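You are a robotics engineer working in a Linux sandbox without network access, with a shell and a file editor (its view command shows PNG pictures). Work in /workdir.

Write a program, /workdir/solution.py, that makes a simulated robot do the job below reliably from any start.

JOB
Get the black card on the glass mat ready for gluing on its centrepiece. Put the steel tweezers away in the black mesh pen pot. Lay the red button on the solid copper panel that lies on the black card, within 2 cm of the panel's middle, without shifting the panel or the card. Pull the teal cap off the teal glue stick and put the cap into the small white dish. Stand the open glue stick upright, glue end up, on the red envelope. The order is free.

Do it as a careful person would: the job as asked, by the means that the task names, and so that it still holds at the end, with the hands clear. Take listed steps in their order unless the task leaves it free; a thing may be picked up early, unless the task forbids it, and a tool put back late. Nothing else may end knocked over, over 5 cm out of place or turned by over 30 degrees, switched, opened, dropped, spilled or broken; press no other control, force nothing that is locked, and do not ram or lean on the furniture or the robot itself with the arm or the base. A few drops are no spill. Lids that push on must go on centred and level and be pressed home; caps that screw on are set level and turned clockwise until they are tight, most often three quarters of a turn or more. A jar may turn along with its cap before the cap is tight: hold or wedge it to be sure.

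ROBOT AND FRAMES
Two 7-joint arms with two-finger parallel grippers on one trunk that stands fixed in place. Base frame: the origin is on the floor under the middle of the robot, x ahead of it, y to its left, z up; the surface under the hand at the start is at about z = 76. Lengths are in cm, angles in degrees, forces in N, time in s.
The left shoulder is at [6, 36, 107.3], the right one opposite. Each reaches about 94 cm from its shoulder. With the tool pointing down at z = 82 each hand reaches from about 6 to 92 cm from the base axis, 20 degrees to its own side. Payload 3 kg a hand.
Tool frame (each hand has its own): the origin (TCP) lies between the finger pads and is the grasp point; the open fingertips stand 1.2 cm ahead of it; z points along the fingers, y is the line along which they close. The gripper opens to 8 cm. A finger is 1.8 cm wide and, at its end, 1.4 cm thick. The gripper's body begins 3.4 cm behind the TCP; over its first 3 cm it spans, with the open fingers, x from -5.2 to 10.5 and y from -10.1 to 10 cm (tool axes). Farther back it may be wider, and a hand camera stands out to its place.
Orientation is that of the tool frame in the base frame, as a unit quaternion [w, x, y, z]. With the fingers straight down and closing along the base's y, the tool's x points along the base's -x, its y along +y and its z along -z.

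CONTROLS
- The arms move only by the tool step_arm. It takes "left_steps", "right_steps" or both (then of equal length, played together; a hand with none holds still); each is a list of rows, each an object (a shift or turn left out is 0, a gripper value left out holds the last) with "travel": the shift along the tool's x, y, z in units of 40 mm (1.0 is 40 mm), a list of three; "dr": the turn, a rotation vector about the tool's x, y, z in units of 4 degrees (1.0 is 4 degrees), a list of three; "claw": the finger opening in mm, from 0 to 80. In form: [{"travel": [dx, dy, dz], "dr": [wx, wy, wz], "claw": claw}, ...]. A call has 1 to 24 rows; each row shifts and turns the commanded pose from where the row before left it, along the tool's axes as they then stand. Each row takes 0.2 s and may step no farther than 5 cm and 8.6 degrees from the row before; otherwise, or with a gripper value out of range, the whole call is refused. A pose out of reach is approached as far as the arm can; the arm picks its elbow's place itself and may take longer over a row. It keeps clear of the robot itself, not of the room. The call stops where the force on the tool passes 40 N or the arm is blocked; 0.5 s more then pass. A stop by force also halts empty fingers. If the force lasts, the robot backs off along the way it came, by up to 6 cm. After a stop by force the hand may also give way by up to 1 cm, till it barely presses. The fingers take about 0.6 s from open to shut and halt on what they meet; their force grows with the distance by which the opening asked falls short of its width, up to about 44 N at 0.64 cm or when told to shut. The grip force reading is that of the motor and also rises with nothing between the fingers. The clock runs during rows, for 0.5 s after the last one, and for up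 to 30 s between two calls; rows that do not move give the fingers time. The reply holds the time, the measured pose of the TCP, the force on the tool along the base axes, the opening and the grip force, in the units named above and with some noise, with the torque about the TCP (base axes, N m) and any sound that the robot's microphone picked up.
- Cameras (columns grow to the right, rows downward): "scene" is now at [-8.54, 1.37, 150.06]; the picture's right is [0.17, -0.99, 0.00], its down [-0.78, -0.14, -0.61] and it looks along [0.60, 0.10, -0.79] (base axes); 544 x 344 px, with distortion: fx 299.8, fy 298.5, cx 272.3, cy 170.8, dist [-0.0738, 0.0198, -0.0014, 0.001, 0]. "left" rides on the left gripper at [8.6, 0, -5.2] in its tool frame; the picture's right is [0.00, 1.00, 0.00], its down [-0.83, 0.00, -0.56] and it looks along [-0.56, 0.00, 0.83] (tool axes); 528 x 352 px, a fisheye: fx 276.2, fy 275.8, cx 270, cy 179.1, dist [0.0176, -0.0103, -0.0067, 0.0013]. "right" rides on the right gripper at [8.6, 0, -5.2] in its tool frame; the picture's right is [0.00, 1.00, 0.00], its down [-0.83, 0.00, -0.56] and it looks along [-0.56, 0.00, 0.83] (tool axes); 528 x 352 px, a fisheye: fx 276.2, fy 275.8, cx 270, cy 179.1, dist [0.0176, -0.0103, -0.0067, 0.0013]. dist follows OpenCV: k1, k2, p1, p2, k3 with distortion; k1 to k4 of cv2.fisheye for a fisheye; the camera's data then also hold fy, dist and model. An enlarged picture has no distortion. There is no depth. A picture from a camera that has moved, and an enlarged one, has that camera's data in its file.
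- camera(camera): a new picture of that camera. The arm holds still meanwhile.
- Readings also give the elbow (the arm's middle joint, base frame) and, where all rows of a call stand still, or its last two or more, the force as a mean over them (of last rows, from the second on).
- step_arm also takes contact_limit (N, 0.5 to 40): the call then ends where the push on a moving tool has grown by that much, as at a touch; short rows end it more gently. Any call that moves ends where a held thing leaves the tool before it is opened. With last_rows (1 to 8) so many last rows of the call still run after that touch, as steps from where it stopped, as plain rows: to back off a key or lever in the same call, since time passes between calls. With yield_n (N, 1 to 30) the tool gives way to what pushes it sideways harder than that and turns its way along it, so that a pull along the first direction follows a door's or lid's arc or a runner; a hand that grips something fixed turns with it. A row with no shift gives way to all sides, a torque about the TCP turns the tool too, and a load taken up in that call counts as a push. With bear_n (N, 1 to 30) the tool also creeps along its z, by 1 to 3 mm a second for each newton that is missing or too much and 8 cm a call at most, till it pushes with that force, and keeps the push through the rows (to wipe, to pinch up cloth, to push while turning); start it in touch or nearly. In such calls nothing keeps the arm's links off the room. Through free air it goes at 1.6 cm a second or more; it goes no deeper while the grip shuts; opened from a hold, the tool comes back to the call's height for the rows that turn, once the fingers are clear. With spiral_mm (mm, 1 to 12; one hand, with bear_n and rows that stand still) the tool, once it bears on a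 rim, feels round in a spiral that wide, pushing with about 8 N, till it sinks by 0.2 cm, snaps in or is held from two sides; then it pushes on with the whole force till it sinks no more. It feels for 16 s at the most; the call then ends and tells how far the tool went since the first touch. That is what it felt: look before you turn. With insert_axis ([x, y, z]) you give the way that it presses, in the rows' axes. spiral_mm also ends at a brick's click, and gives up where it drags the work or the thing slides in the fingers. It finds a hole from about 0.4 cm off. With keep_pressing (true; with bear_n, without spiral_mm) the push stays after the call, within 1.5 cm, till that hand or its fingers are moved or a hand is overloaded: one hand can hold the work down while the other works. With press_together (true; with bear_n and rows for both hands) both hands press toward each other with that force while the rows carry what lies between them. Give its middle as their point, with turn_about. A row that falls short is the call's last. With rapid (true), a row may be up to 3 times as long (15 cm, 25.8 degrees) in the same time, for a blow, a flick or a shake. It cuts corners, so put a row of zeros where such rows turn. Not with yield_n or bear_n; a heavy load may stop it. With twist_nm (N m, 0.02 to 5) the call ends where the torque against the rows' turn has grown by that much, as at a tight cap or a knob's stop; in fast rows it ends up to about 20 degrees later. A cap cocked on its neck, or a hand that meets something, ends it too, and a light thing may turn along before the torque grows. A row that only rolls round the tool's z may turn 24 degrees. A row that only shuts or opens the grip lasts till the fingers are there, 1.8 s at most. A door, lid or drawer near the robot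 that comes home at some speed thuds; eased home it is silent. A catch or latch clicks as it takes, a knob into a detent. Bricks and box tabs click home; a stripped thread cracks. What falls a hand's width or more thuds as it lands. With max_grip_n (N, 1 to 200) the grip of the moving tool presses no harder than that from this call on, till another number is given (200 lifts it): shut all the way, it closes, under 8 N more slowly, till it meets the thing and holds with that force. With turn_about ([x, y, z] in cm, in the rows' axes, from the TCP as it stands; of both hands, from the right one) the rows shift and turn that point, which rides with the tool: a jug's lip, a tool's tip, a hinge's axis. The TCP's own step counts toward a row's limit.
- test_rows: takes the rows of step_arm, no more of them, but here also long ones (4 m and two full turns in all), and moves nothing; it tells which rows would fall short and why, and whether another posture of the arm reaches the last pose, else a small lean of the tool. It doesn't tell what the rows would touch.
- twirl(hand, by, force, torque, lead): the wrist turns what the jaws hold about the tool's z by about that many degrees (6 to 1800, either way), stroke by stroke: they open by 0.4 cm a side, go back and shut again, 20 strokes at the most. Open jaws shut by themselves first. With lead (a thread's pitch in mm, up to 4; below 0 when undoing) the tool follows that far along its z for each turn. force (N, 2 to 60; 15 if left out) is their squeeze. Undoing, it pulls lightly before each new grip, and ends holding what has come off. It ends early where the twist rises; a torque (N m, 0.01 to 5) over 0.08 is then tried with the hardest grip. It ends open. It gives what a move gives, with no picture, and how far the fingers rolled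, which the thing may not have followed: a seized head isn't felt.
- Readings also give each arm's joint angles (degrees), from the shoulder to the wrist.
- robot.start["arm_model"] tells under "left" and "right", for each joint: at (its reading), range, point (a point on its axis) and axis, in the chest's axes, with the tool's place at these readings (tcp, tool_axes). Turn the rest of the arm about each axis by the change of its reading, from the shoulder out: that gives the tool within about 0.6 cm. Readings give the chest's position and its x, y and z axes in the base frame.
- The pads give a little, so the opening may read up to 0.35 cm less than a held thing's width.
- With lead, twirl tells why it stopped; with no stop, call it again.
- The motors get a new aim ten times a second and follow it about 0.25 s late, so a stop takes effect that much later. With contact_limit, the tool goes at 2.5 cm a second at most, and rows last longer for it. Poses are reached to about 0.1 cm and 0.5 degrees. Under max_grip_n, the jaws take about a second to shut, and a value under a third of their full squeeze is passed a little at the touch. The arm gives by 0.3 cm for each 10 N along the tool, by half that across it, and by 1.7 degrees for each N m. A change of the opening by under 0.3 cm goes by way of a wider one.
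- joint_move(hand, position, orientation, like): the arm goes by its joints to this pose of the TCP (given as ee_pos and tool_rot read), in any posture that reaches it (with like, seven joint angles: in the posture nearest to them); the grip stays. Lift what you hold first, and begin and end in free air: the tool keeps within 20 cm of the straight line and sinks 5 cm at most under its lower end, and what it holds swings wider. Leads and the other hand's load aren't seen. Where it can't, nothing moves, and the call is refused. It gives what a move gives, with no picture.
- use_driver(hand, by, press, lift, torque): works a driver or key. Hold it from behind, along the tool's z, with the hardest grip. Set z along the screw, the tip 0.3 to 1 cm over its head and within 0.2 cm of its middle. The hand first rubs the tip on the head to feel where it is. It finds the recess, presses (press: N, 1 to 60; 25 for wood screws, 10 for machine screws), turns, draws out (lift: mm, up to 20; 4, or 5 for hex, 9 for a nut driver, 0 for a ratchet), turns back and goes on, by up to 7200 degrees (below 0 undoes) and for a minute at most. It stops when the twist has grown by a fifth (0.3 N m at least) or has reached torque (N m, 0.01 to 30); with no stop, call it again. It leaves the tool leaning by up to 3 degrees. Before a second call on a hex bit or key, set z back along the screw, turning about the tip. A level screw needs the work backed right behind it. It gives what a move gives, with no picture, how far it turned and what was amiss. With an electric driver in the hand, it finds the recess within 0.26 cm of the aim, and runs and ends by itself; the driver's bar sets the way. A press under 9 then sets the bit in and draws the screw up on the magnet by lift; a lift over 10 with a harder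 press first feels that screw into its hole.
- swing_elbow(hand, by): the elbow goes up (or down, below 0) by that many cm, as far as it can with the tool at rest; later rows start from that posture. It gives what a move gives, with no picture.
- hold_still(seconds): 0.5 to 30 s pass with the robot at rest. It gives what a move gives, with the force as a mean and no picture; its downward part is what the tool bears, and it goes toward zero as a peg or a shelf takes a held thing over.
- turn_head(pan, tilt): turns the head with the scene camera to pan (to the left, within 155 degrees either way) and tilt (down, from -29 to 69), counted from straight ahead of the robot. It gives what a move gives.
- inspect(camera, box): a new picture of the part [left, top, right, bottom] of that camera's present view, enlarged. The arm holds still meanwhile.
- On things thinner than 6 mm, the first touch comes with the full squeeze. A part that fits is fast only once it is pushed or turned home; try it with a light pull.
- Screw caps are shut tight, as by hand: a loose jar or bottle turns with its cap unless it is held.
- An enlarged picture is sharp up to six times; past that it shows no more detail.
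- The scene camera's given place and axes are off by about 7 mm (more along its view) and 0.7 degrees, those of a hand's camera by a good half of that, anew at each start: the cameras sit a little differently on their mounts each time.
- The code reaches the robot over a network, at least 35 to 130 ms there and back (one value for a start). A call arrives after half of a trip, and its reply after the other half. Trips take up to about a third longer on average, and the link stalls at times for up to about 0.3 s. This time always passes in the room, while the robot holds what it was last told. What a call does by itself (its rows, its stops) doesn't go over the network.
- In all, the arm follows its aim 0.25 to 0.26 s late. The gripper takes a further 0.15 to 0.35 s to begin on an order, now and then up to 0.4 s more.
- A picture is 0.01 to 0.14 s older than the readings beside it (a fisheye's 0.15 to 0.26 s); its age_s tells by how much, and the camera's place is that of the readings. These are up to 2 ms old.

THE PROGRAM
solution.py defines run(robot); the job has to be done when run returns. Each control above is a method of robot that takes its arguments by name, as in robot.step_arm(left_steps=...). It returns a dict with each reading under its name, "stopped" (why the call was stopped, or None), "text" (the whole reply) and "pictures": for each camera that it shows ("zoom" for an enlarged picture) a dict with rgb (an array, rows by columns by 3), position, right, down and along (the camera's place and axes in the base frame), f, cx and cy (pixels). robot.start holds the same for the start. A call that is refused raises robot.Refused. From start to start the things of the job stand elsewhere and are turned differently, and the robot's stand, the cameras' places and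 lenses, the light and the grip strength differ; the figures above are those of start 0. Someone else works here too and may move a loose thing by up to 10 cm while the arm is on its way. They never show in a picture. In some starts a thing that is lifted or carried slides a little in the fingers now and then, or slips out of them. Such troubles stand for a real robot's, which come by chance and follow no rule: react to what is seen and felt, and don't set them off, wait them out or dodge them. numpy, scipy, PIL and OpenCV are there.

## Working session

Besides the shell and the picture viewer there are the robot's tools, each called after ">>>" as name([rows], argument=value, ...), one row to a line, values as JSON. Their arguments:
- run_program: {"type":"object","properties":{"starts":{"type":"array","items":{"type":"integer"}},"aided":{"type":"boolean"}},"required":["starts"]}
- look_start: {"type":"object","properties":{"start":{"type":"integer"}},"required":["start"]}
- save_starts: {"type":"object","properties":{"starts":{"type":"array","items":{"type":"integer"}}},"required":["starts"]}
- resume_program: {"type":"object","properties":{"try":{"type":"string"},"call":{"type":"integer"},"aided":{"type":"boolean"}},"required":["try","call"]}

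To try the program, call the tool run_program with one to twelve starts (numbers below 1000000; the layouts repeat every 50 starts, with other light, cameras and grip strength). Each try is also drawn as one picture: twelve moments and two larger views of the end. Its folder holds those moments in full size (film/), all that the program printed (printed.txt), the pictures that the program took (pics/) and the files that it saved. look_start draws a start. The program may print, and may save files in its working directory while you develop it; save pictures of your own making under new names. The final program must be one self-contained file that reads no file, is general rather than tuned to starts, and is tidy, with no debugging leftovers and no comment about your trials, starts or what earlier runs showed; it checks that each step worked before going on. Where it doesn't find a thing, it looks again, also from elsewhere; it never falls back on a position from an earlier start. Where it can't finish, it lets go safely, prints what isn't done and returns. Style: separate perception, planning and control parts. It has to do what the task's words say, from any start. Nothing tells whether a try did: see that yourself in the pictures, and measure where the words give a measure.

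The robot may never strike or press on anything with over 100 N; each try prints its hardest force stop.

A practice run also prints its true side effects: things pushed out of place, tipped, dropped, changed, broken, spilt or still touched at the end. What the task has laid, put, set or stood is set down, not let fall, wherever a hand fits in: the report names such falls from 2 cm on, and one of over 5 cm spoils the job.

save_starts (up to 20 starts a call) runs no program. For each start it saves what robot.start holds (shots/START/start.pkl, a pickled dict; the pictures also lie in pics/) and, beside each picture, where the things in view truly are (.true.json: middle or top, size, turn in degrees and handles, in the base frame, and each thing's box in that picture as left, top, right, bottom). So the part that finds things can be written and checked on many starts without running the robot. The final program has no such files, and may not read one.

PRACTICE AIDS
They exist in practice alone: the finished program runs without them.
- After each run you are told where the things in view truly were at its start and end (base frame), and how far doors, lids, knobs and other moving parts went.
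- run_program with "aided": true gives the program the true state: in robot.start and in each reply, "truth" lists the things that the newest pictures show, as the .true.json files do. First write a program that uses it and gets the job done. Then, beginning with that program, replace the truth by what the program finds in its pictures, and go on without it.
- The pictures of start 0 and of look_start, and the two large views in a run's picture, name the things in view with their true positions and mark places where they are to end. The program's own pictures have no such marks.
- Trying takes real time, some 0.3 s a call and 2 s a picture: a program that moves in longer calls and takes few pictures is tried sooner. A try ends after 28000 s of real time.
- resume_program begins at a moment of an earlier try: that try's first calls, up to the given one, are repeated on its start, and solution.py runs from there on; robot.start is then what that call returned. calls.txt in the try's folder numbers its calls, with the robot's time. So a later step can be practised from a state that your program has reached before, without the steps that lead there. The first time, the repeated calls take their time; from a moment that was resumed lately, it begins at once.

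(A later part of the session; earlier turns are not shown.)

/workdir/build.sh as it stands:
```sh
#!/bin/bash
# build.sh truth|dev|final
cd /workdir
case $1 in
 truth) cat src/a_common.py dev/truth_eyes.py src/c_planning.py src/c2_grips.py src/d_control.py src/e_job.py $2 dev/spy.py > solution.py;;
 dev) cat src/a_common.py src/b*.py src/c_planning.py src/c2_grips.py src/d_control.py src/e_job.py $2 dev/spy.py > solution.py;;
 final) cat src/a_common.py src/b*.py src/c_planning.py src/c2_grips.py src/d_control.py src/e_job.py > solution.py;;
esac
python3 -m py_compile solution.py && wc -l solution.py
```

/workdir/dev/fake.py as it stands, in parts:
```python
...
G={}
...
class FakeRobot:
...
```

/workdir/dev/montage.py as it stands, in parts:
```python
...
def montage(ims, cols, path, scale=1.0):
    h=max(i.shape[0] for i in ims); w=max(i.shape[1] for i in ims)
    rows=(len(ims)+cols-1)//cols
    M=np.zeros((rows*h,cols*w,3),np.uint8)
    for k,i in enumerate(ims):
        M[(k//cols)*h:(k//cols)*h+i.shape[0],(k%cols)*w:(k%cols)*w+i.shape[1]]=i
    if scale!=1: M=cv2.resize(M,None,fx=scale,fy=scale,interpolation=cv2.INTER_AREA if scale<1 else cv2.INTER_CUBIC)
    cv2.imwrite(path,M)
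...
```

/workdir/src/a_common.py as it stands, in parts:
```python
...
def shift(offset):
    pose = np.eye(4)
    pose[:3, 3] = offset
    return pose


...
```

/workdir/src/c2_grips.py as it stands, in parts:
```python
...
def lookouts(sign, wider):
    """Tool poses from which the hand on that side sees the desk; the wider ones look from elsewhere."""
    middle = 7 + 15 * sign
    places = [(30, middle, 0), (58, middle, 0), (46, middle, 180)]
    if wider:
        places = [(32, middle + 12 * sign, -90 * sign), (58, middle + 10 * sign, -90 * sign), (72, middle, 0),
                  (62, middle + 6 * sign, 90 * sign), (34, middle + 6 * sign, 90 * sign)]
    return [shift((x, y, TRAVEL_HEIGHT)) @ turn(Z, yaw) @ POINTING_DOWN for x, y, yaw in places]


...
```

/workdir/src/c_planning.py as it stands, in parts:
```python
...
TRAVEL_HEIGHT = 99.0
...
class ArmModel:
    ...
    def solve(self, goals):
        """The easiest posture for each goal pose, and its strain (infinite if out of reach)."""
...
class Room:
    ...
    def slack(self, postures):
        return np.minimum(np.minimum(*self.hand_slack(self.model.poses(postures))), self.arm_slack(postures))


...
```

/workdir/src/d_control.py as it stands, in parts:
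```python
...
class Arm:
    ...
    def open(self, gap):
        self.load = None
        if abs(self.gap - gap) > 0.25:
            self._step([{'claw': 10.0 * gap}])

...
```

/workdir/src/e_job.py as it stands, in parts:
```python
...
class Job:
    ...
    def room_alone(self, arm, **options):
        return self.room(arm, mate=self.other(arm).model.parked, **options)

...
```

>>> run_program(starts=[0,1,2,3], aided=true)

```text
start 0: the program ran to its end; ended at 321 s after 176 calls; force stops 0; side effects: none; picture: runs/009_start0/film.png
truly, at the start (base frame, cm): steel craft tweezers middle [76.6, -2.2, 76.8], turned -122.0 degrees; pen pot middle [27.4, -3.6, 80.9], turned 25.0 degrees; button middle [37.0, -6.4, 76.2], turned -4.0 degrees; copper spacer panel middle [58.7, 19.5, 76.6], turned -93.0 degrees; glue stick middle [45.0, -8.0, 80.3], turned -90.0 degrees; small dish middle [55.9, -5.7, 77.7], turned -97.0 degrees; red envelope middle [40.7, 32.1, 76.0], turned 83.0 degrees; glue stick cap middle [45.0, -8.0, 84.1], turned -90.0 degrees; yellow gel pen cap middle [30.8, -2.6, 86.8], turned 25.0 degrees; red gel pen cap middle [30.4, -1.6, 86.7], turned 26.0 degrees; black card panel middle [58.7, 19.7, 76.5], turned -94.0 degrees; white background panel middle [61.5, -20.0, 76.0], turned -92.0 degrees; yellow gel pen middle [28.3, -3.8, 82.3], turned 25.0 degrees; red gel pen middle [27.8, -2.8, 82.3], turned 26.0 degrees; copper art deco frame middle [59.6, 9.6, 76.5], turned -95.0 degrees; glass craft mat middle [69.1, 19.7, 76.2], turned -90.0 degrees
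truly, at the end (base frame, cm): steel craft tweezers middle [28.9, -6.0, 82.4], turned 136.0 degrees; pen pot middle [27.4, -3.6, 80.9], turned 25.0 degrees; button middle [58.7, 19.5, 76.8], turned 33.0 degrees; copper spacer panel middle [58.7, 19.5, 76.6], turned -94.0 degrees; glue stick middle [40.8, 32.1, 80.4], turned -151.0 degrees; small dish middle [55.9, -5.7, 77.7], turned -97.0 degrees; red envelope middle [40.7, 32.1, 76.0], turned 83.0 degrees; craft glue bottle middle [42.7, -52.0, 77.5], turned -90.0 degrees; cream card base middle [57.5, -35.5, 76.0], turned -88.0 degrees; white insert paper middle [59.0, -55.5, 76.0]; black card panel middle [58.8, 19.7, 76.5], turned -94.0 degrees; white background panel middle [61.5, -20.0, 76.0], turned -92.0 degrees; tweezer leg middle [29.0, -5.7, 82.8], turned to -0.0 degrees (shut 0.0, open 4.0); clear glue cap middle [72.7, 31.1, 78.1], turned -90.0 degrees; kraft gift tag middle [70.5, -28.5, 76.0], turned -94.0 degrees; yellow gel pen cap middle [30.8, -2.6, 86.7], turned 25.0 degrees
truly, parts that move: tweezer leg turns from 0 (shut) to 4 (open) degrees: -0 at the start, -0 to -0 on the way, -0 at the end
[25] holding the button
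[30] setback: the button slipped out of the right hand
[59] holding the button
[69] set the button down
[85] holding the tweezers
[115] set the tweezers down
[125] holding the stick
[147] set the stick down
[158] set the cap down
[176] done: the button on the middle of the copper panel
[176] done: the tweezers in the pen pot
[176] done: the open glue stick upright on the envelope
[176] done: the cap in the dish
cpu 21.9

start 1: the program ran to its end; ended at 240 s after 132 calls; force stops 0; side effects: none; picture: runs/009_start1/film.png
truly, at the start (base frame, cm): steel craft tweezers middle [81.6, -17.2, 76.8], turned -122.0 degrees; pen pot middle [48.3, 1.8, 80.9], turned 177.0 degrees; button middle [28.9, 9.5, 76.2], turned -86.0 degrees; copper spacer panel middle [63.7, 4.5, 76.6], turned -93.0 degrees; glue stick middle [50.0, -23.0, 80.3], turned -90.0 degrees; small dish middle [66.1, -20.1, 77.7], turned -33.0 degrees; red envelope middle [43.0, 22.7, 76.0], turned 15.0 degrees; short lamp head middle [75.8, -32.5, 133.6], turned to 0.0 degrees (shut -60.0, open 60.0); glue stick cap middle [50.0, -23.0, 84.1], turned -90.0 degrees; yellow gel pen cap middle [44.8, 2.5, 86.8], turned 177.0 degrees; red gel pen cap middle [44.7, 1.4, 86.7], turned 177.0 degrees; yellow gel pen middle [47.6, 2.4, 82.3], turned 177.0 degrees; long lamp head middle [80.3, 35.1, 133.6], turned to 0.0 degrees (shut -60.0, open 60.0); red gel pen middle [47.5, 1.3, 82.3], turned 177.0 degrees; black card panel middle [63.7, 4.7, 76.5], turned -94.0 degrees; clear glue cap middle [77.7, 16.1, 78.1], turned -90.0 degrees
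truly, at the end (base frame, cm): steel craft tweezers middle [49.8, 2.3, 81.4], turned 112.0 degrees; pen pot middle [48.3, 1.8, 80.9], turned 177.0 degrees; button middle [63.7, 4.6, 76.8], turned -133.0 degrees; copper spacer panel middle [63.7, 4.5, 76.6], turned -93.0 degrees; glue stick middle [43.1, 22.8, 80.4], turned -120.0 degrees; small dish middle [66.1, -20.1, 77.7], turned -33.0 degrees; red envelope middle [43.0, 22.7, 76.0], turned 15.0 degrees; craft glue bottle middle [47.7, -67.0, 77.5], turned -90.0 degrees; cream card base middle [62.5, -50.5, 76.0], turned -88.0 degrees; white background panel middle [66.5, -35.0, 76.0], turned -92.0 degrees; sliding press bed middle [74.4, 55.0, 81.3], slid to 0.0 (shut 0.0, open 17.0); glue stick cap middle [66.0, -20.0, 78.9], turned -98.0 degrees; yellow gel pen cap middle [44.7, 2.4, 86.7], turned 173.0 degrees; white insert paper middle [64.0, -70.5, 76.0]
truly, parts that move: short lamp head turns from -60 (shut) to 60 (open) degrees: 0 at the start, 0 to 0 on the way, 0 at the end; long lamp head turns from -60 (shut) to 60 (open) degrees: 0 at the start, 0 to 0 on the way, 0 at the end; sliding press bed slides from 0 (shut) to 170 (open) mm: 0 at the start, 0 to 0 on the way, 0 at the end; tweezer leg turns from 0 (shut) to 4 (open) degrees: -0 at the start, -0 to -0 on the way, -0 at the end
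[25] holding the button
[35] set the button down
[47] holding the tweezers
[54] ~~ copper offcut moved [81.3 25.5 76.6] -> [83.2, 26.6, 76.5]
[71] set the tweezers down
[80] holding the stick
[103] set the stick down
[114] set the cap down
[119] ~~ copper offcut moved [83.2 26.6 76.5] -> [81.3, 25.5, 76.6]
[132] done: the button on the middle of the copper panel
[132] done: the tweezers in the pen pot
[132] done: the open glue stick upright on the envelope
[132] done: the cap in the dish
cpu 19.8

start 2: the program ran to its end; ended at 233 s after 135 calls; force stops 0; side effects: none; picture: runs/009_start2/film.png
truly, at the start (base frame, cm): steel craft tweezers middle [71.6, -7.2, 76.8], turned -122.0 degrees; pen pot middle [29.7, 9.5, 80.9], turned -86.0 degrees; button middle [25.4, 27.9, 76.2], turned -116.0 degrees; copper spacer panel middle [53.7, 14.5, 76.6], turned -93.0 degrees; glue stick middle [40.0, -13.0, 80.3], turned -90.0 degrees; small dish middle [58.2, -11.0, 77.7], turned 3.0 degrees; red envelope middle [34.9, 26.0, 76.0], turned -74.0 degrees; glue stick cap middle [40.0, -13.0, 84.1], turned -90.0 degrees; red gel pen cap middle [30.5, 6.0, 86.7], turned -86.0 degrees; yellow gel pen cap middle [29.4, 5.9, 86.8], turned -86.0 degrees; copper art deco frame middle [54.6, 4.6, 76.5], turned -95.0 degrees; tweezer leg middle [71.8, -6.8, 77.1], turned to -0.0 degrees (shut 0.0, open 4.0); white background panel middle [56.5, -25.0, 76.0], turned -92.0 degrees; cream greeting label middle [65.5, -23.5, 76.0], turned -87.0 degrees; red gel pen middle [30.3, 8.8, 82.3], turned -86.0 degrees; yellow gel pen middle [29.2, 8.7, 82.3], turned -86.0 degrees
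truly, at the end (base frame, cm): steel craft tweezers middle [31.6, 7.8, 82.2], turned 73.0 degrees; pen pot middle [29.7, 9.5, 80.9], turned -86.0 degrees; button middle [53.7, 14.3, 76.8], turned -130.0 degrees; copper spacer panel middle [53.7, 14.5, 76.6], turned -93.0 degrees; glue stick middle [34.9, 26.0, 80.4], turned 180.0 degrees; small dish middle [58.2, -11.0, 77.7], turned 3.0 degrees; red envelope middle [34.9, 26.0, 76.0], turned -74.0 degrees; craft glue bottle middle [37.7, -57.0, 77.5], turned -90.0 degrees; cream card base middle [52.5, -40.5, 76.0], turned -88.0 degrees; white insert paper middle [54.0, -60.5, 76.0]; white background panel middle [56.5, -25.0, 76.0], turned -92.0 degrees; kraft gift tag middle [65.5, -33.5, 76.0], turned -94.0 degrees; sliding press bed middle [64.4, 65.0, 81.3], slid to 0.0 (shut 0.0, open 17.0); red gel pen middle [30.2, 8.8, 82.2], turned -89.0 degrees; yellow gel pen middle [29.2, 8.8, 82.2], turned -87.0 degrees; tweezer leg middle [31.6, 8.0, 82.6], turned to -0.0 degrees (shut 0.0, open 4.0)
truly, parts that move: tweezer leg turns from 0 (shut) to 4 (open) degrees: -0 at the start, -0 to 0.2 on the way, -0 at the end; sliding press bed slides from 0 (shut) to 170 (open) mm: 0 at the start, 0 to 0 on the way, 0 at the end; press crank turns from 0 (shut) to 360 (open) degrees: 0 at the start, 0 to 0 on the way, 0 at the end
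[26] holding the button
[36] set the button down
[48] holding the tweezers
[75] set the tweezers down
[85] holding the stick
[106] set the stick down
[117] set the cap down
[135] done: the button on the middle of the copper panel
[135] done: the tweezers in the pen pot
[135] done: the open glue stick upright on the envelope
[135] done: the cap in the dish
cpu 17.6

start 3: the program ran to its end; ended at 249 s after 137 calls; force stops 0; side effects: none; picture: runs/009_start3/film.png
truly, at the start (base frame, cm): steel craft tweezers middle [76.6, -12.2, 76.8], turned -122.0 degrees; pen pot middle [34.9, 5.2, 80.9], turned 147.0 degrees; button middle [39.2, -5.8, 76.2], turned -171.0 degrees; copper spacer panel middle [58.7, 9.5, 76.6], turned -93.0 degrees; glue stick middle [45.0, -18.0, 80.3], turned -90.0 degrees; small dish middle [61.1, -14.1, 77.7], turned -34.0 degrees; red envelope middle [38.7, 24.9, 76.0], turned 167.0 degrees; glue stick cap middle [45.0, -18.0, 84.1], turned -90.0 degrees; yellow gel pen cap middle [32.2, 7.6, 86.8], turned 147.0 degrees; red gel pen cap middle [31.6, 6.7, 86.7], turned 147.0 degrees; yellow gel pen middle [34.6, 6.0, 82.3], turned 147.0 degrees; red gel pen middle [34.0, 5.1, 82.3], turned 147.0 degrees; black card panel middle [58.7, 9.7, 76.5], turned -94.0 degrees; copper art deco frame middle [59.6, -0.4, 76.5], turned -95.0 degrees
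truly, at the end (base frame, cm): steel craft tweezers middle [36.4, 4.5, 81.5], turned 69.0 degrees; pen pot middle [34.9, 5.2, 80.9], turned 147.0 degrees; button middle [58.6, 9.6, 76.8], turned -139.0 degrees; copper spacer panel middle [58.7, 9.5, 76.6], turned -94.0 degrees; glue stick middle [38.7, 25.0, 80.4], turned -165.0 degrees; small dish middle [61.1, -14.1, 77.7], turned -34.0 degrees; red envelope middle [38.7, 24.9, 76.0], turned 167.0 degrees; craft glue bottle middle [42.7, -62.0, 77.5], turned -90.0 degrees; cream card base middle [57.5, -45.5, 76.0], turned -88.0 degrees; white background panel middle [61.5, -30.0, 76.0], turned -92.0 degrees; white insert paper middle [59.0, -65.5, 76.0]; yellow gel pen cap middle [32.2, 7.5, 86.7], turned 144.0 degrees; sliding press bed middle [69.4, 60.0, 81.3], slid to 0.0 (shut 0.0, open 17.0); red gel pen cap middle [31.6, 6.7, 86.7], turned 147.0 degrees; kraft gift tag middle [70.5, -38.5, 76.0], turned -94.0 degrees; yellow gel pen middle [34.5, 6.0, 82.2], turned 144.0 degrees
truly, parts that move: sliding press bed slides from 0 (shut) to 170 (open) mm: 0 at the start, 0 to 0 on the way, 0 at the end; press crank turns from 0 (shut) to 360 (open) degrees: 0 at the start, 0 to 0 on the way, 0 at the end; tweezer leg turns from 0 (shut) to 4 (open) degrees: -0 at the start, -0 to 0.1 on the way, -0 at the end
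[21] things have changed on the way to the button; planning anew
[33] holding the button
[43] set the button down
[52] holding the tweezers
[76] set the tweezers down
[86] holding the stick
[108] set the stick down
[114] ~~ copper chip moved [69.4 -8.  76.5] -> [77.5, -9.4, 76.5]
[119] set the cap down
[137] done: the button on the middle of the copper panel
[137] done: the tweezers in the pen pot
[137] done: the open glue stick upright on the envelope
[137] done: the cap in the dish
cpu 18.5
```

```bash
cd /workdir; sed -n 20,34p runs/009_start0/calls.log | cut -c1-200; echo; sed -n 18,26p runs/009_start3/calls.log | cut -c1-200; grep -h " off " runs/009_start*/calls.log | sed 's/.*camera//' | cut -c1-170 | awk '{$1="";print}' | head -70; cat > dev/shots.py <<'EOF'
import pickle,cv2,numpy as np,glob
def load(run):
    d=pickle.load(open(glob.glob(f'/workdir/runs/{run}/shots.pkl')[0],'rb'))
    for sh in d['shots']:
        for p in sh['pictures'].values(): p['rgb']=cv2.imdecode(p['rgb'],1)
        sh['pic']=next(iter(sh['pictures'].values())); sh['side']=sh['kw'].get('camera')
    return d
EOF
python3 -c "
import sys; sys.path.insert(0,'dev'); from shots import *
for r in ('009_start0','009_start3'):
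  for s in load(r)['shots']:
    if 'button' in s['truth'] and s['n']<60: print(r,s['n'],s['truth']['button']['centre'],s['truth']['button']['tilt'])
"
```

```text
20 t=38.0 step_arm _run_code>pick>home_in>creep right [36.99, -6.31, 80.98] gap 4.23 F [0.1, -0.9, -0.3] J [16, 15, 25, 150, 12, 18, -106]  
21 t=38.0 camera home_in>look_again>close_look>take
22 t=40.0 step_arm _run_module_as_main>_run_code>pick>creep right [37.05, -6.35, 78.19] gap 4.23 F [0.0, 0.2, -0.4] J [18, 20, 23, 148, 9, 14, -105]  
23 t=42.9 step_arm _run_code>pick>feel_down>creep right [37.03, -6.4, 77.38] gap 4.23 F [0.7, -0.7, -0.6] J [18, 22, 22, 148, 8, 13, -104] stopped in row 11 (right hand): the force on the tool changed
24 t=44.2 step_arm _run_module_as_main>_run_code>pick>grip right [37.06, -6.38, 77.41] gap 1.96 F [-0.5, -0.4, 2.1] J [18, 22, 22, 148, 8, 12, -104]  
25 t=45.5 step_arm _run_module_as_main>_run_code>pick>move right [36.97, -6.5, 80.26] gap 1.96 F [0.4, 0.9, -1.1] J [15, 16, 26, 150, 11, 17, -105]  
26 t=50.3 step_arm lay_button>home_in>go_to>move right [58.49, 19.58, 88.91] gap 1.96 F [-1.1, -0.2, -0.3] J [36, 48, 14, 78, -4, 48, -44]  
27 t=50.3 camera home_in>look_again>close_look>take | button in right: off [0.02 0.   0.04] tilt 1
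28 t=54.8 step_arm carry_on>lay_button>home_in>creep right [58.73, 19.43, 79.85] gap 1.96 F [-0.1, -0.3, -0.4] J [36, 57, 13, 75, -5, 42, -44]  
29 t=54.8 camera home_in>look_again>close_look>take | button in right: off [0.07 0.04 0.07] tilt 0
30 t=55.8 step_arm carry_on>lay_button>set_down>creep right [58.74, 19.43, 79.88] gap 0.0 F [0.3, -1.5, -0.3] J [36, 57, 13, 75, -5, 42, -44] stopped in row 1 (right hand): the held thing left the too
31 t=57.1 joint_move tour>park>swing>swing right [58.78, 19.39, 93.61] gap 0.0 F [-0.8, 0.1, -0.3] J [34, 44, 15, 76, -4, 53, -43]  
32 t=58.7 joint_move tour>park>swing>swing right [63.38, 0.42, 96.23] gap 0.0 F [-0.4, 0.6, 0.1] J [22, 27, 11, 100, -4, 49, -35]  
33 t=61.0 joint_move tour>park>swing>swing right [60.71, -19.17, 97.3] gap 0.0 F [-0.3, 0.2, 0.1] J [14, 9, 4, 123, -3, 45, -28]  
34 t=63.9 joint_move tour>park>swing>swing right [38.0, -44.0, 100.99] gap 0.0 F [0.3, 0.3, -0.2] J [-12, -36, -2, 162, -2, 54, -13]  

18 t=32.1 joint_move home_in>go_to>swing>swing right [39.22, -5.83, 90.64] gap 4.2 F [-0.4, 0.6, 0.3] J [18, 0, 24, 147, 0, 34, -108]  
19 t=32.1 camera home_in>look_again>close_look>take
20 t=37.0 step_arm _run_code>pick>home_in>creep right [39.19, -5.83, 80.58] gap 4.2 F [0.1, -0.3, 0.1] J [19, 17, 20, 146, -19, 19, -94]  
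21 t=37.0 camera home_in>look_again>close_look>take
22 t=38.5 step_arm _run_code>pick>home_in>move right [39.2, -5.81, 90.58] gap 4.2 F [0.2, -0.1, -0.9] J [13, 0, 29, 147, 0, 33, -108]  
23 t=40.8 joint_move home_in>go_to>swing>swing right [39.24, -5.81, 93.52] gap 4.2 F [0.5, -1.3, 0.1] J [14, -5, 29, 146, 3, 38, -110]  
24 t=42.7 joint_move home_in>go_to>swing>swing right [34.36, -4.79, 93.51] gap 4.2 F [0.1, -0.5, 0.2] J [19, -10, 30, 151, 7, 38, -63]  
25 t=44.6 joint_move home_in>go_to>swing>swing right [29.7, -4.49, 93.51] gap 4.2 F [0.9, 0.2, 0.0] J [24, -15, 30, 156, 12, 38, -15]  
26 t=45.5 joint_move home_in>go_to>swing>swing right [29.66, -4.53, 90.69] gap 4.2 F [0.0, -0.4, 0.2] J [23, -10, 32, 157, 10, 32, -14]  
 | button in right: off [0.02 0. 0.04] tilt 1
 | button in right: off [0.07 0.04 0.07] tilt 0
 | button in left: off [-0.04 0. 0.01] tilt 0
 | button in left: off [-0.01 0.03 0.09] tilt 0
 | tweezers in right: off [-0.21 -0.07 0.07] tilt 30
 | tweezers in right: off [-0.21 -0.07 0.07] tilt 30
 | tweezers in left: off [-0.1 -0.03 -0.35] tilt 90
 | tweezers in left: off [-0.09 -0.07 -0.29] tilt 90
 | stick in right: off [ 0.01 0.04 -0.06] tilt 0
 | stick in right: off [ 0.01 0.04 -0.06] tilt 0
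 | stick in left: off [0.03 0. 0.06] tilt 1 | cap in right: off [ 0.02 -0.06 -0.09] tilt 0
 | stick in left: off [0.04 0.03 0.05] tilt 1 | cap in right: off [ 0.02 -0.06 -0.09] tilt 0
 | cap in right: off [ 0.04 0.03 -0.1 ] tilt 0
 | cap in right: off [ 0.14 0. -0.01] tilt 1
 | cap in right: off [ 0.08 -0.01 0.02] tilt 1
 | button in right: off [-0.01 -0.01 0.1 ] tilt 1
 | button in right: off [-0.01 0.02 0.11] tilt 0
 | tweezers in right: off [-0.18 0.03 0.03] tilt 30
 | tweezers in right: off [-0.18 0.03 0.03] tilt 30
 | tweezers in left: off [-0.09 -0.03 -0.2 ] tilt 90
 | tweezers in left: off [-0.1 -0. -0.15] tilt 90
 | stick in right: off [-0.07 0.04 0. ] tilt 0
 | stick in right: off [-0.07 0.04 0. ] tilt 0
 | stick in left: off [0.04 0.02 0.01] tilt 0 | cap in right: off [ 0.06 0.01 -0.01] tilt 0
 | stick in left: off [ 0.01 0.04 -0. ] tilt 0 | cap in right: off [ 0.06 0.02 -0.02] tilt 0
 | cap in right: off [ 0.06 -0.09 -0.03] tilt 0
 | cap in right: off [ 0.12 -0.03 0.17] tilt 1
 | cap in right: off [ 0.13 -0.08 0.15] tilt 1
 | button in right: off [0.04 0.06 0.04] tilt 0
 | button in right: off [ 0.03 -0.02 0.03] tilt 0
 | tweezers in right: off [-0.03 -0.01 0.11] tilt 30
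 | tweezers in right: off [ 0.06 -0.01 0.06] tilt 30
 | tweezers in left: off [-0.08 -0.03 -0.04] tilt 90
 | tweezers in left: off [-0.05 0.03 -0.06] tilt 90
 | stick in right: off [-0.03 0.06 -0.01] tilt 1
 | stick in right: off [-0.03 0.06 -0.01] tilt 1
 | stick in left: off [-0.01 -0.04 0.04] tilt 0 | cap in right: off [ 0.03 -0.01 0.01] tilt 0
 | stick in left: off [ 0.06 0.01 -0.02] tilt 0 | cap in right: off [0.03 0. 0.01] tilt 0
 | cap in right: off [ 0.03 -0.01 0.01] tilt 0
 | cap in right: off [-0.04 -0.01 -0.07] tilt 0
 | cap in right: off [ 0.06 -0.02 -0.03] tilt 0
 | button in right: off [0.04 0.04 0.06] tilt 0
 | button in right: off [0. 0.01 0.04] tilt 0
 | tweezers in right: off [-0.06 -0.05 0.06] tilt 30
 | tweezers in right: off [-0.06 -0.05 0.06] tilt 30
 | tweezers in left: off [-0.08 -0.08 -0.02] tilt 90
 | tweezers in left: off [-0.07 0.08 0.02] tilt 90
 | stick in right: off [ 0.04 0. -0.03] tilt 0
 | stick in right: off [ 0.04 0. -0.03] tilt 0
 | stick in left: off [0.05 0.01 0. ] tilt 0 | cap in right: off [ 0.02 0.02 -0.1 ] tilt 0
 | stick in left: off [ 0.04 -0.01 -0.03] tilt 0 | cap in right: off [ 0.03 0.02 -0.1 ] tilt 0
 | cap in right: off [ 0.03 0.01 -0.11] tilt 0
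 | cap in right: off [ 0.03 -0.01 -0.01] tilt 0
 | cap in right: off [-0.01 0. 0. ] tilt 0
009_start0 5 [37.0, -6.4, 76.2] 0
009_start0 8 [37.0, -6.4, 76.2] 0
009_start0 11 [37.0, -6.4, 76.2] 0
009_start0 13 [37.0, -6.4, 76.2] 0
009_start0 16 [37.0, -6.4, 76.2] 0
009_start0 19 [37.0, -6.4, 76.2] 0
009_start0 21 [37.0, -6.4, 76.2] 0
009_start0 27 [58.5, 19.6, 87.7] 1
009_start0 29 [58.7, 19.4, 78.6] 0
009_start0 36 [56.7, 19.7, 76.8] 0
009_start0 39 [56.7, 19.7, 76.8] 0
009_start0 43 [56.7, 19.7, 76.8] 0
009_start0 45 [56.7, 19.7, 76.8] 0
009_start0 48 [56.7, 19.7, 76.8] 0
009_start0 53 [56.7, 19.7, 76.8] 0
009_start0 55 [56.7, 19.7, 76.8] 0
009_start3 5 [39.2, -5.8, 76.2] 0
009_start3 8 [39.2, -5.8, 76.2] 0
009_start3 11 [39.2, -5.8, 76.2] 0
009_start3 13 [39.2, -5.8, 76.2] 0
009_start3 16 [39.2, -5.8, 76.2] 0
009_start3 19 [39.2, -5.8, 76.2] 0
009_start3 21 [29.7, -4.5, 76.2] 0
009_start3 27 [29.7, -4.5, 76.2] 0
009_start3 29 [29.7, -4.5, 76.2] 0
009_start3 35 [58.6, 9.6, 87.6] 0
009_start3 37 [58.6, 9.7, 78.7] 0
009_start3 43 [58.6, 9.6, 76.8] 0
009_start3 46 [58.6, 9.6, 76.8] 0
009_start3 48 [58.6, 9.6, 76.8] 0
009_start3 57 [58.6, 9.6, 76.8] 0
009_start3 58 [58.6, 9.6, 76.8] 0
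```

```bash
cd /workdir && python3 -c "
import sys; sys.path.insert(0,'dev'); from shots import *; from montage import montage
S=load('009_start3')['shots']
montage([s['pic']['rgb'][...,::-1] for s in S[:6]],3,'view/a.png')
print({k:v for k,v in S[0]['pic'].items() if k!='rgb'})
for s in S: print(s['n'],s['side'],s['stack'][-3], end='; ')
"
```

```text
{'position': array([ 49.44,  21.99, 104.18]), 'right': array([-2.0e-04,  1.0e+00, -1.7e-03]), 'down': array([0.8284, 0.0011, 0.5602]), 'along': array([ 0.5602, -0.0013, -0.8284]), 'f': 276.2, 'cx': 270.0, 'cy': 179.1, 'fy': 275.8, 'dist': array([ 0.0176, -0.0103, -0.0067,  0.0013]), 'model': 'fisheye', 'age_s': 0.207}
5 left survey; 8 left survey; 11 right survey; 13 right survey; 16 right survey; 19 right look_again; 21 right look_again; 27 right look_again; 29 right look_again; 35 right look_again; 37 right look_again; 43 right look_again; 46 right look_again; 48 right look_again; 57 right meet; 58 left meet; 68 left look_again; 71 left look_again; 76 left look_again; 81 right look_again; 83 right look_again; 92 right meet; 93 left meet; 101 left look_again; 103 left look_again; 108 left look_again; 112 right look_again; 114 right look_again; 119 right look_again; 124 left survey; 127 left survey; 131 right survey; 133 right survey; 136 right survey; 
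```

View /workdir/view/a.png

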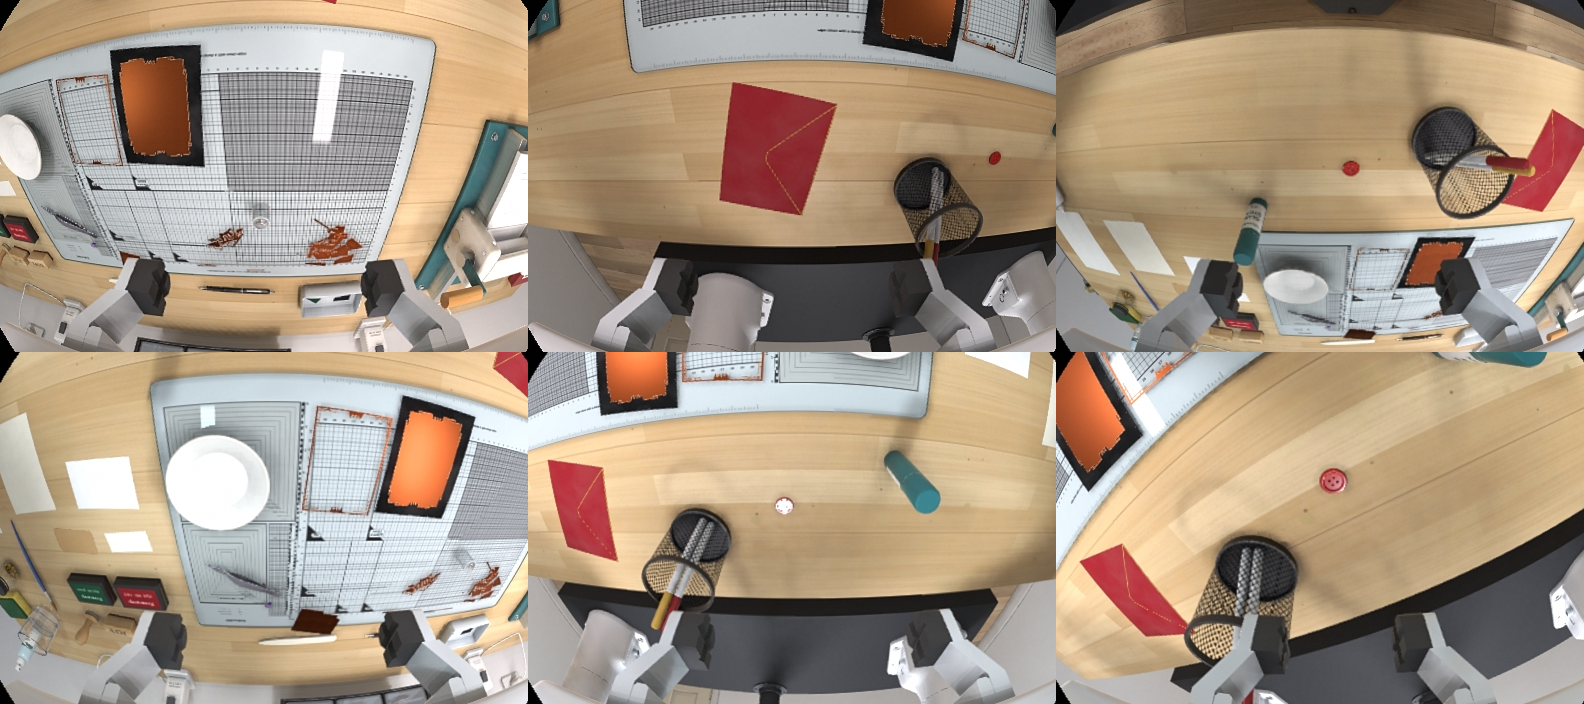

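```bash
cd /workdir && python3 -c "
import sys; sys.path.insert(0,'dev'); from shots import *; from montage import montage
S={s['n']:s for s in load('009_start3')['shots']}
montage([S[n]['pic']['rgb'][...,::-1] for n in (35,37,43,46,48,57,58,68,71,76,81,83)],3,'view/a.png')
montage([S[n]['pic']['rgb'][...,::-1] for n in (92,93,101,103,108,112,114,119,136)],3,'view/b.png')
"
```

```text
(no output)
```

View /workdir/view/a.png

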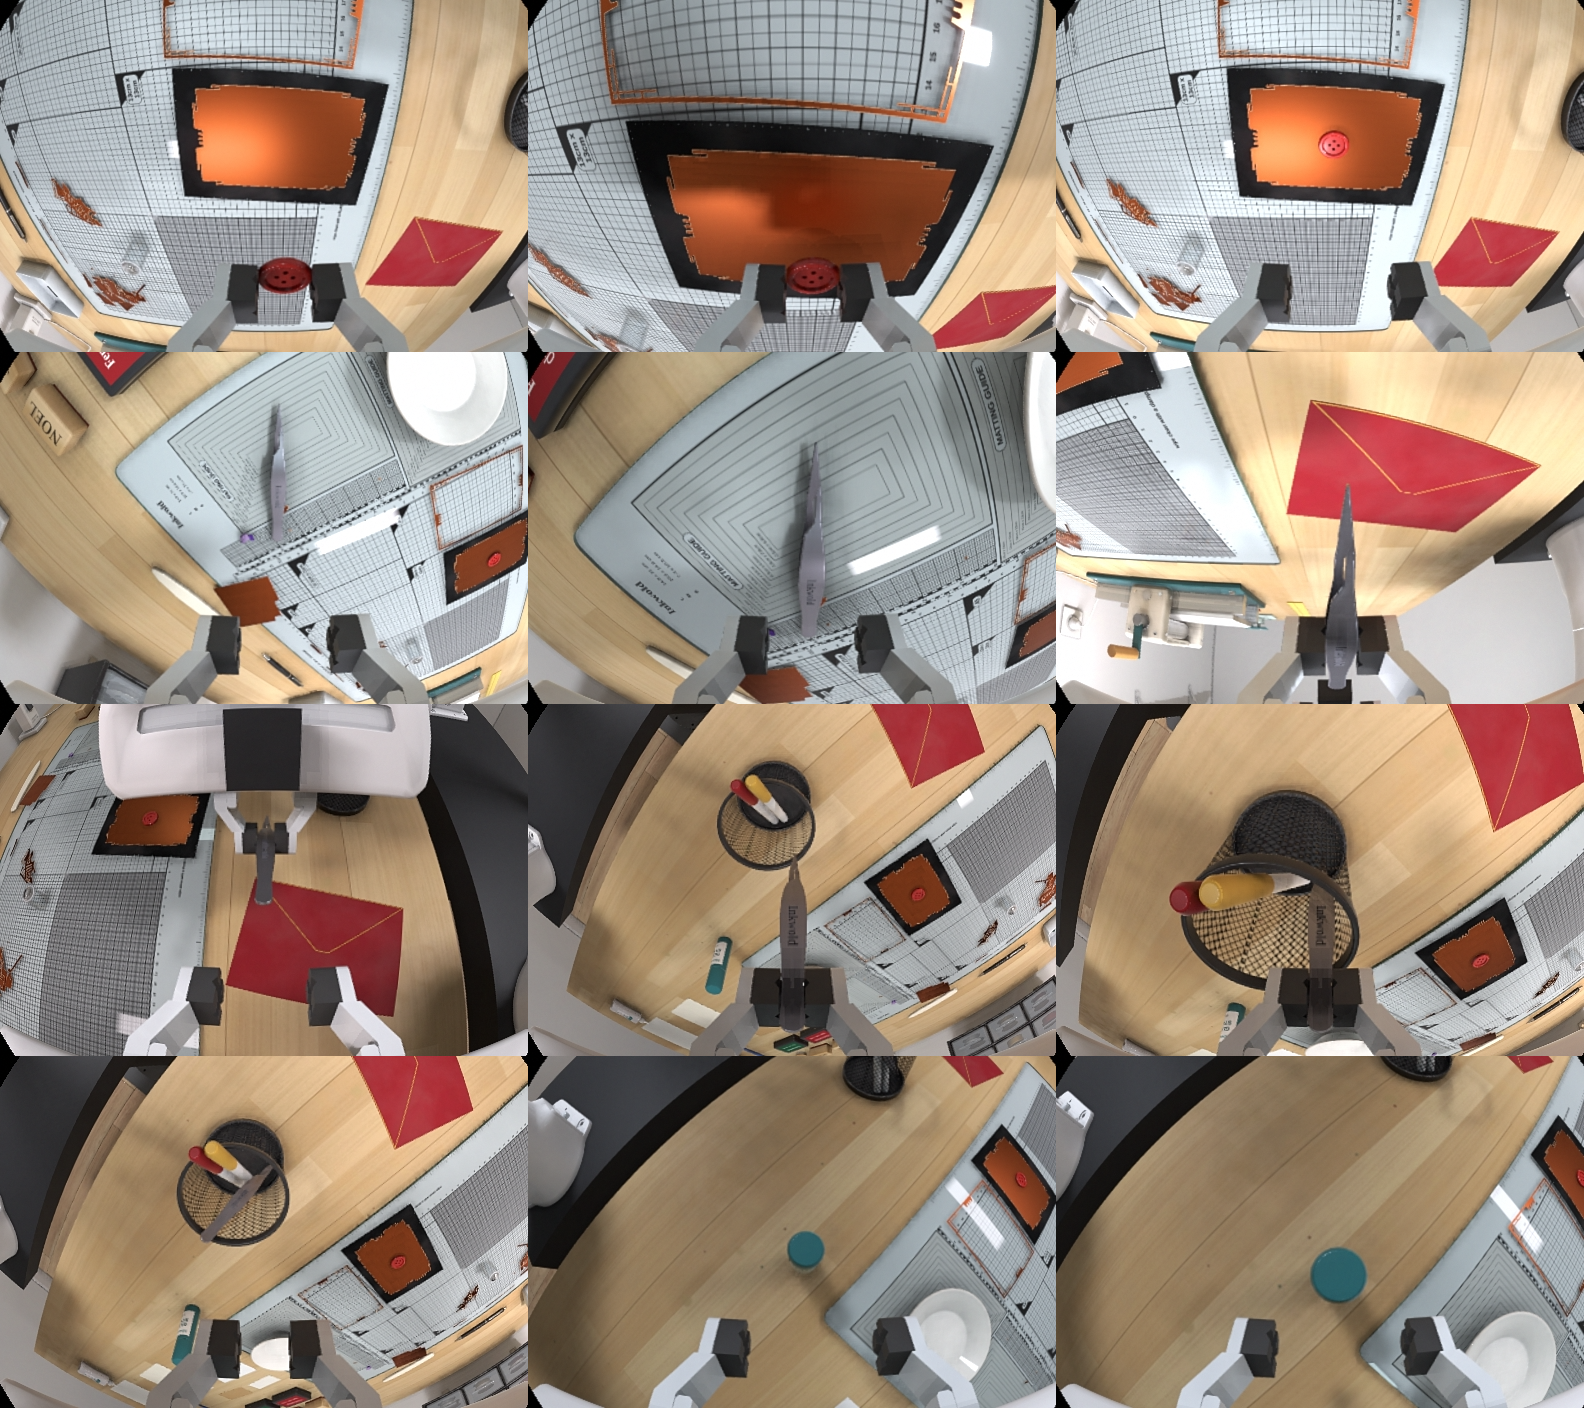

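View /workdir/view/b.png

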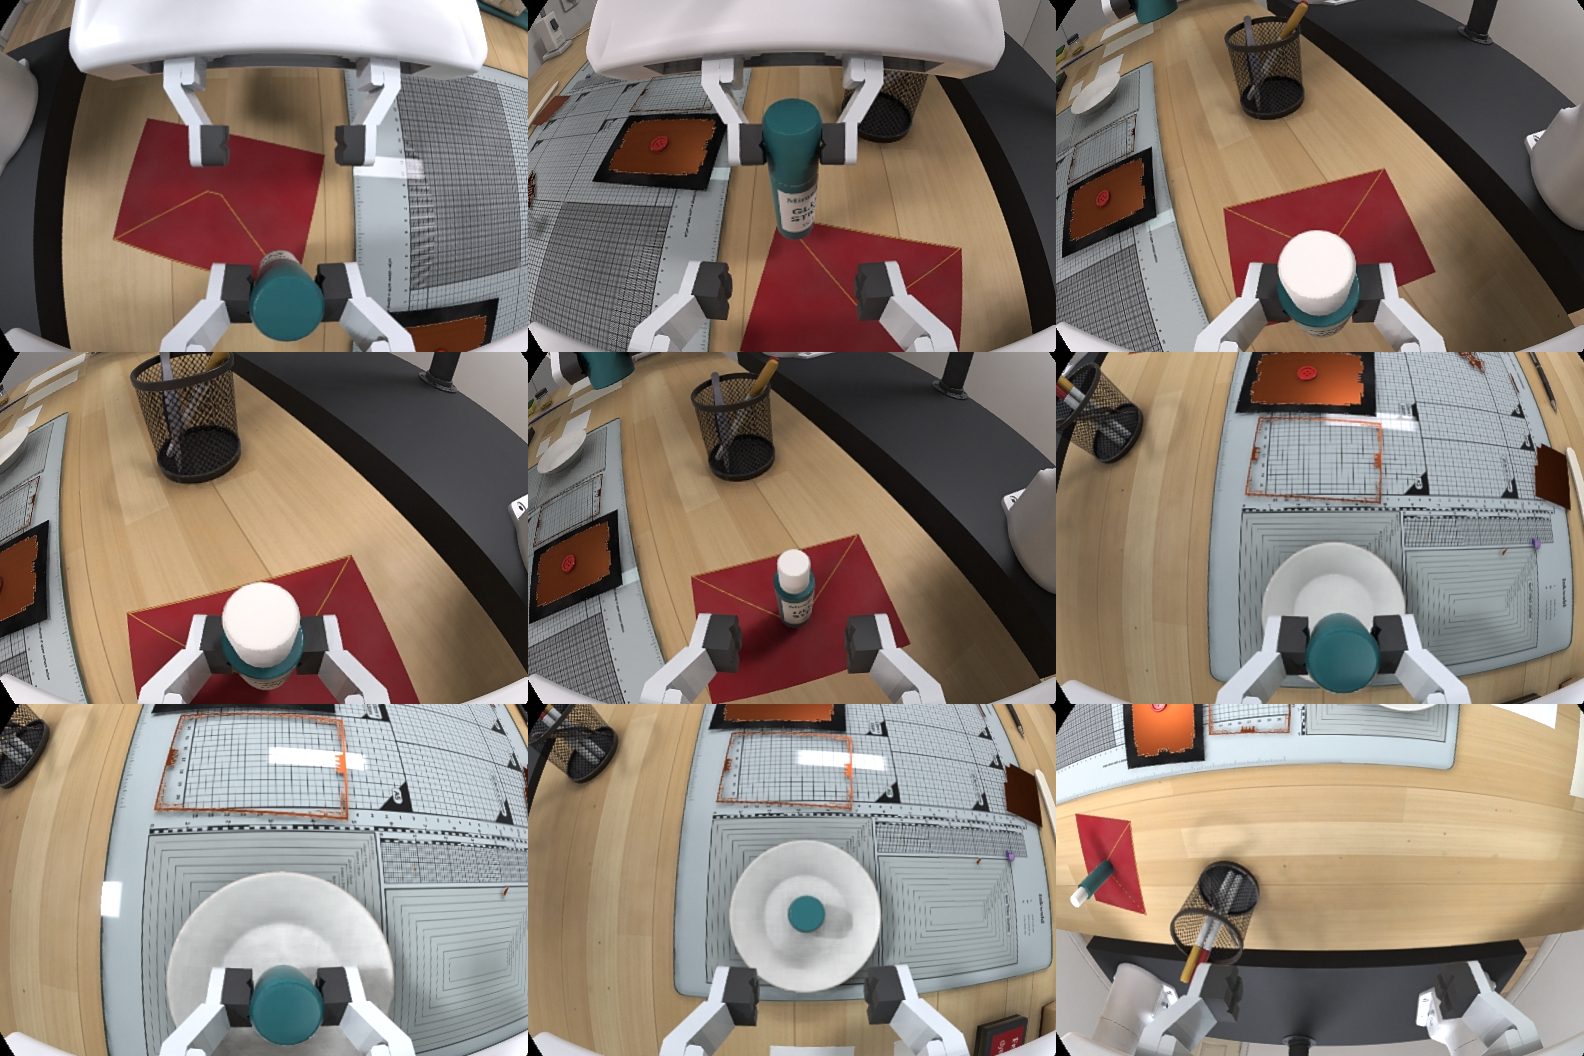

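```bash
cd /workdir && sed -i 's/places = \[(30, middle, 0), (58, middle, 0), (46, middle, 180)\]/places = [(58, middle, 0), (37, middle, 0), (46, middle, 180)]/' src/c2_grips.py && cat > dev/t4.py <<'EOF'
import sys; sys.argv=['x']
exec(open('/workdir/dev/fake.py').read().split("if __name__")[0])
j=G['Job'](FakeRobot(0))
for a in j.arms:
    for w in (0,1):
        q,s=a.model.solve(np.array(lookouts(a.model.sign,w))); print(a.side,np.c_[q,s,j.room_alone(a).slack(q)].round(1))
EOF
python3 dev/t4.py; ./build.sh truth
```

```text
left [[   8.6    4.     6.5  126.3   -0.6   49.7   15.5    0.1    2.8]
 [  14.4  -31.4   10.6  161.8    7.3   49.4   18.8    0.4   10. ]
 [  13.2  -14.8    6.2  147.9    2.2   46.8 -162.3    0.2    4.9]]
left [[   3.3  -52.     1.4  169.     1.3   57.9  -86.5    inf    5.1]
 [   1.2    1.3    3.2  129.7   -0.1   48.9  -85.5    0.     2.8]
 [   7.9   26.3    4.8   94.1   -2.5   59.6   13.5    0.1   -0. ]
 [   4.7    8.3    3.5  120.6   -0.6   51.1   98.6    0.2    2.8]
 [  66.1  -63.7  -52.9  165.7  -48.4   72.8 -204.     inf    7.6]]
right [[  18.5   12.4   10.2  115.2   -2.7   52.7   30.2    0.1    2.8]
 [  26.1  -16.4   16.1  149.     6.2   47.    37.4    0.1   12.1]
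 [  22.1   -4.1   12.9  136.2    1.2   47.8 -145.9    0.1    4.9]]
right [[ 22.7 -39.5  10.  167.3   8.   52.1 -64.5   1.    6.8]
 [ 11.    5.9   8.2 123.9  -1.1  50.3 -70.1   0.    2.8]
 [ 17.5  34.6   7.3  81.   -4.6  64.7  25.4   0.1  -0.1]
 [ 19.7  13.9   1.8 112.7  -0.5  53.4 111.8   1.    2.8]
 [  9.5 -31.3  30.2 158.7  19.7  50.7 113.1   1.4  11.9]]
1177 solution.py
```

```bash
cd /workdir && python3 - <<'EOF'
p='src/c2_grips.py'; s=open(p).read()
s=s.replace("""        places = [(32, middle + 12 * sign, -90 * sign), (58, middle + 10 * sign, -90 * sign), (72, middle, 0),
                  (62, middle + 6 * sign, 90 * sign), (34, middle + 6 * sign, 90 * sign)]
    return [shift((x, y, TRAVEL_HEIGHT))""","""        places = [(41, middle + 6 * sign, -90 * sign), (64, middle + 6 * sign, -90 * sign), (72, middle, 0),
                  (64, middle + 6 * sign, 90 * sign), (41, middle + 6 * sign, 90 * sign)]
    return [shift((x, y, TRAVEL_HEIGHT - 2 * wider))""")
open(p,'w').write(s)
EOF
python3 dev/t4.py | tail -16 | cut -c1-90; ./build.sh truth
```

```text
left [[   8.6    4.     6.5  126.3   -0.6   49.7   15.5    0.1    2.8]
 [  14.4  -31.4   10.6  161.8    7.3   49.4   18.8    0.4   10. ]
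 [  13.2  -14.8    6.2  147.9    2.2   46.8 -162.3    0.2    4.9]]
left [[  8.2 -24.6   5.  160.3   3.   44.2 -79.3   0.3   9.8]
 [  3.3  13.    4.8 117.3  -1.4  49.7 -81.2   0.    3.6]
 [  8.   27.6   4.7  95.2  -2.6  57.3  13.5   0.1   0.4]
 [  5.1  13.    2.8 117.3  -0.8  49.7  98.4   0.2   3.6]
 [  4.4 -24.7   9.2 160.2   5.5  44.4  98.8   0.5   9.8]]
right [[  18.5   12.4   10.2  115.2   -2.7   52.7   30.2    0.1    2.8]
 [  26.1  -16.4   16.1  149.     6.2   47.    37.4    0.1   12.1]
 [  22.1   -4.1   12.9  136.2    1.2   47.8 -145.9    0.1    4.9]]
right [[  20.8  -14.6   11.7  151.     4.3   43.4  -61.     0.1    9.8]
 [  12.7   18.6    8.7  109.3   -3.5   52.3  -66.9    0.     4.4]
 [  17.5   35.7    7.1   82.2   -4.7   62.4   25.5    0.1    0. ]
 [  20.7   18.4    0.1  109.3   -0.    52.2  110.8    0.9    4.4]
 [  62.5  -16.5  -31.1  150.8  -12.2   44.2 -204.     inf    9.9]]
1177 solution.py
```

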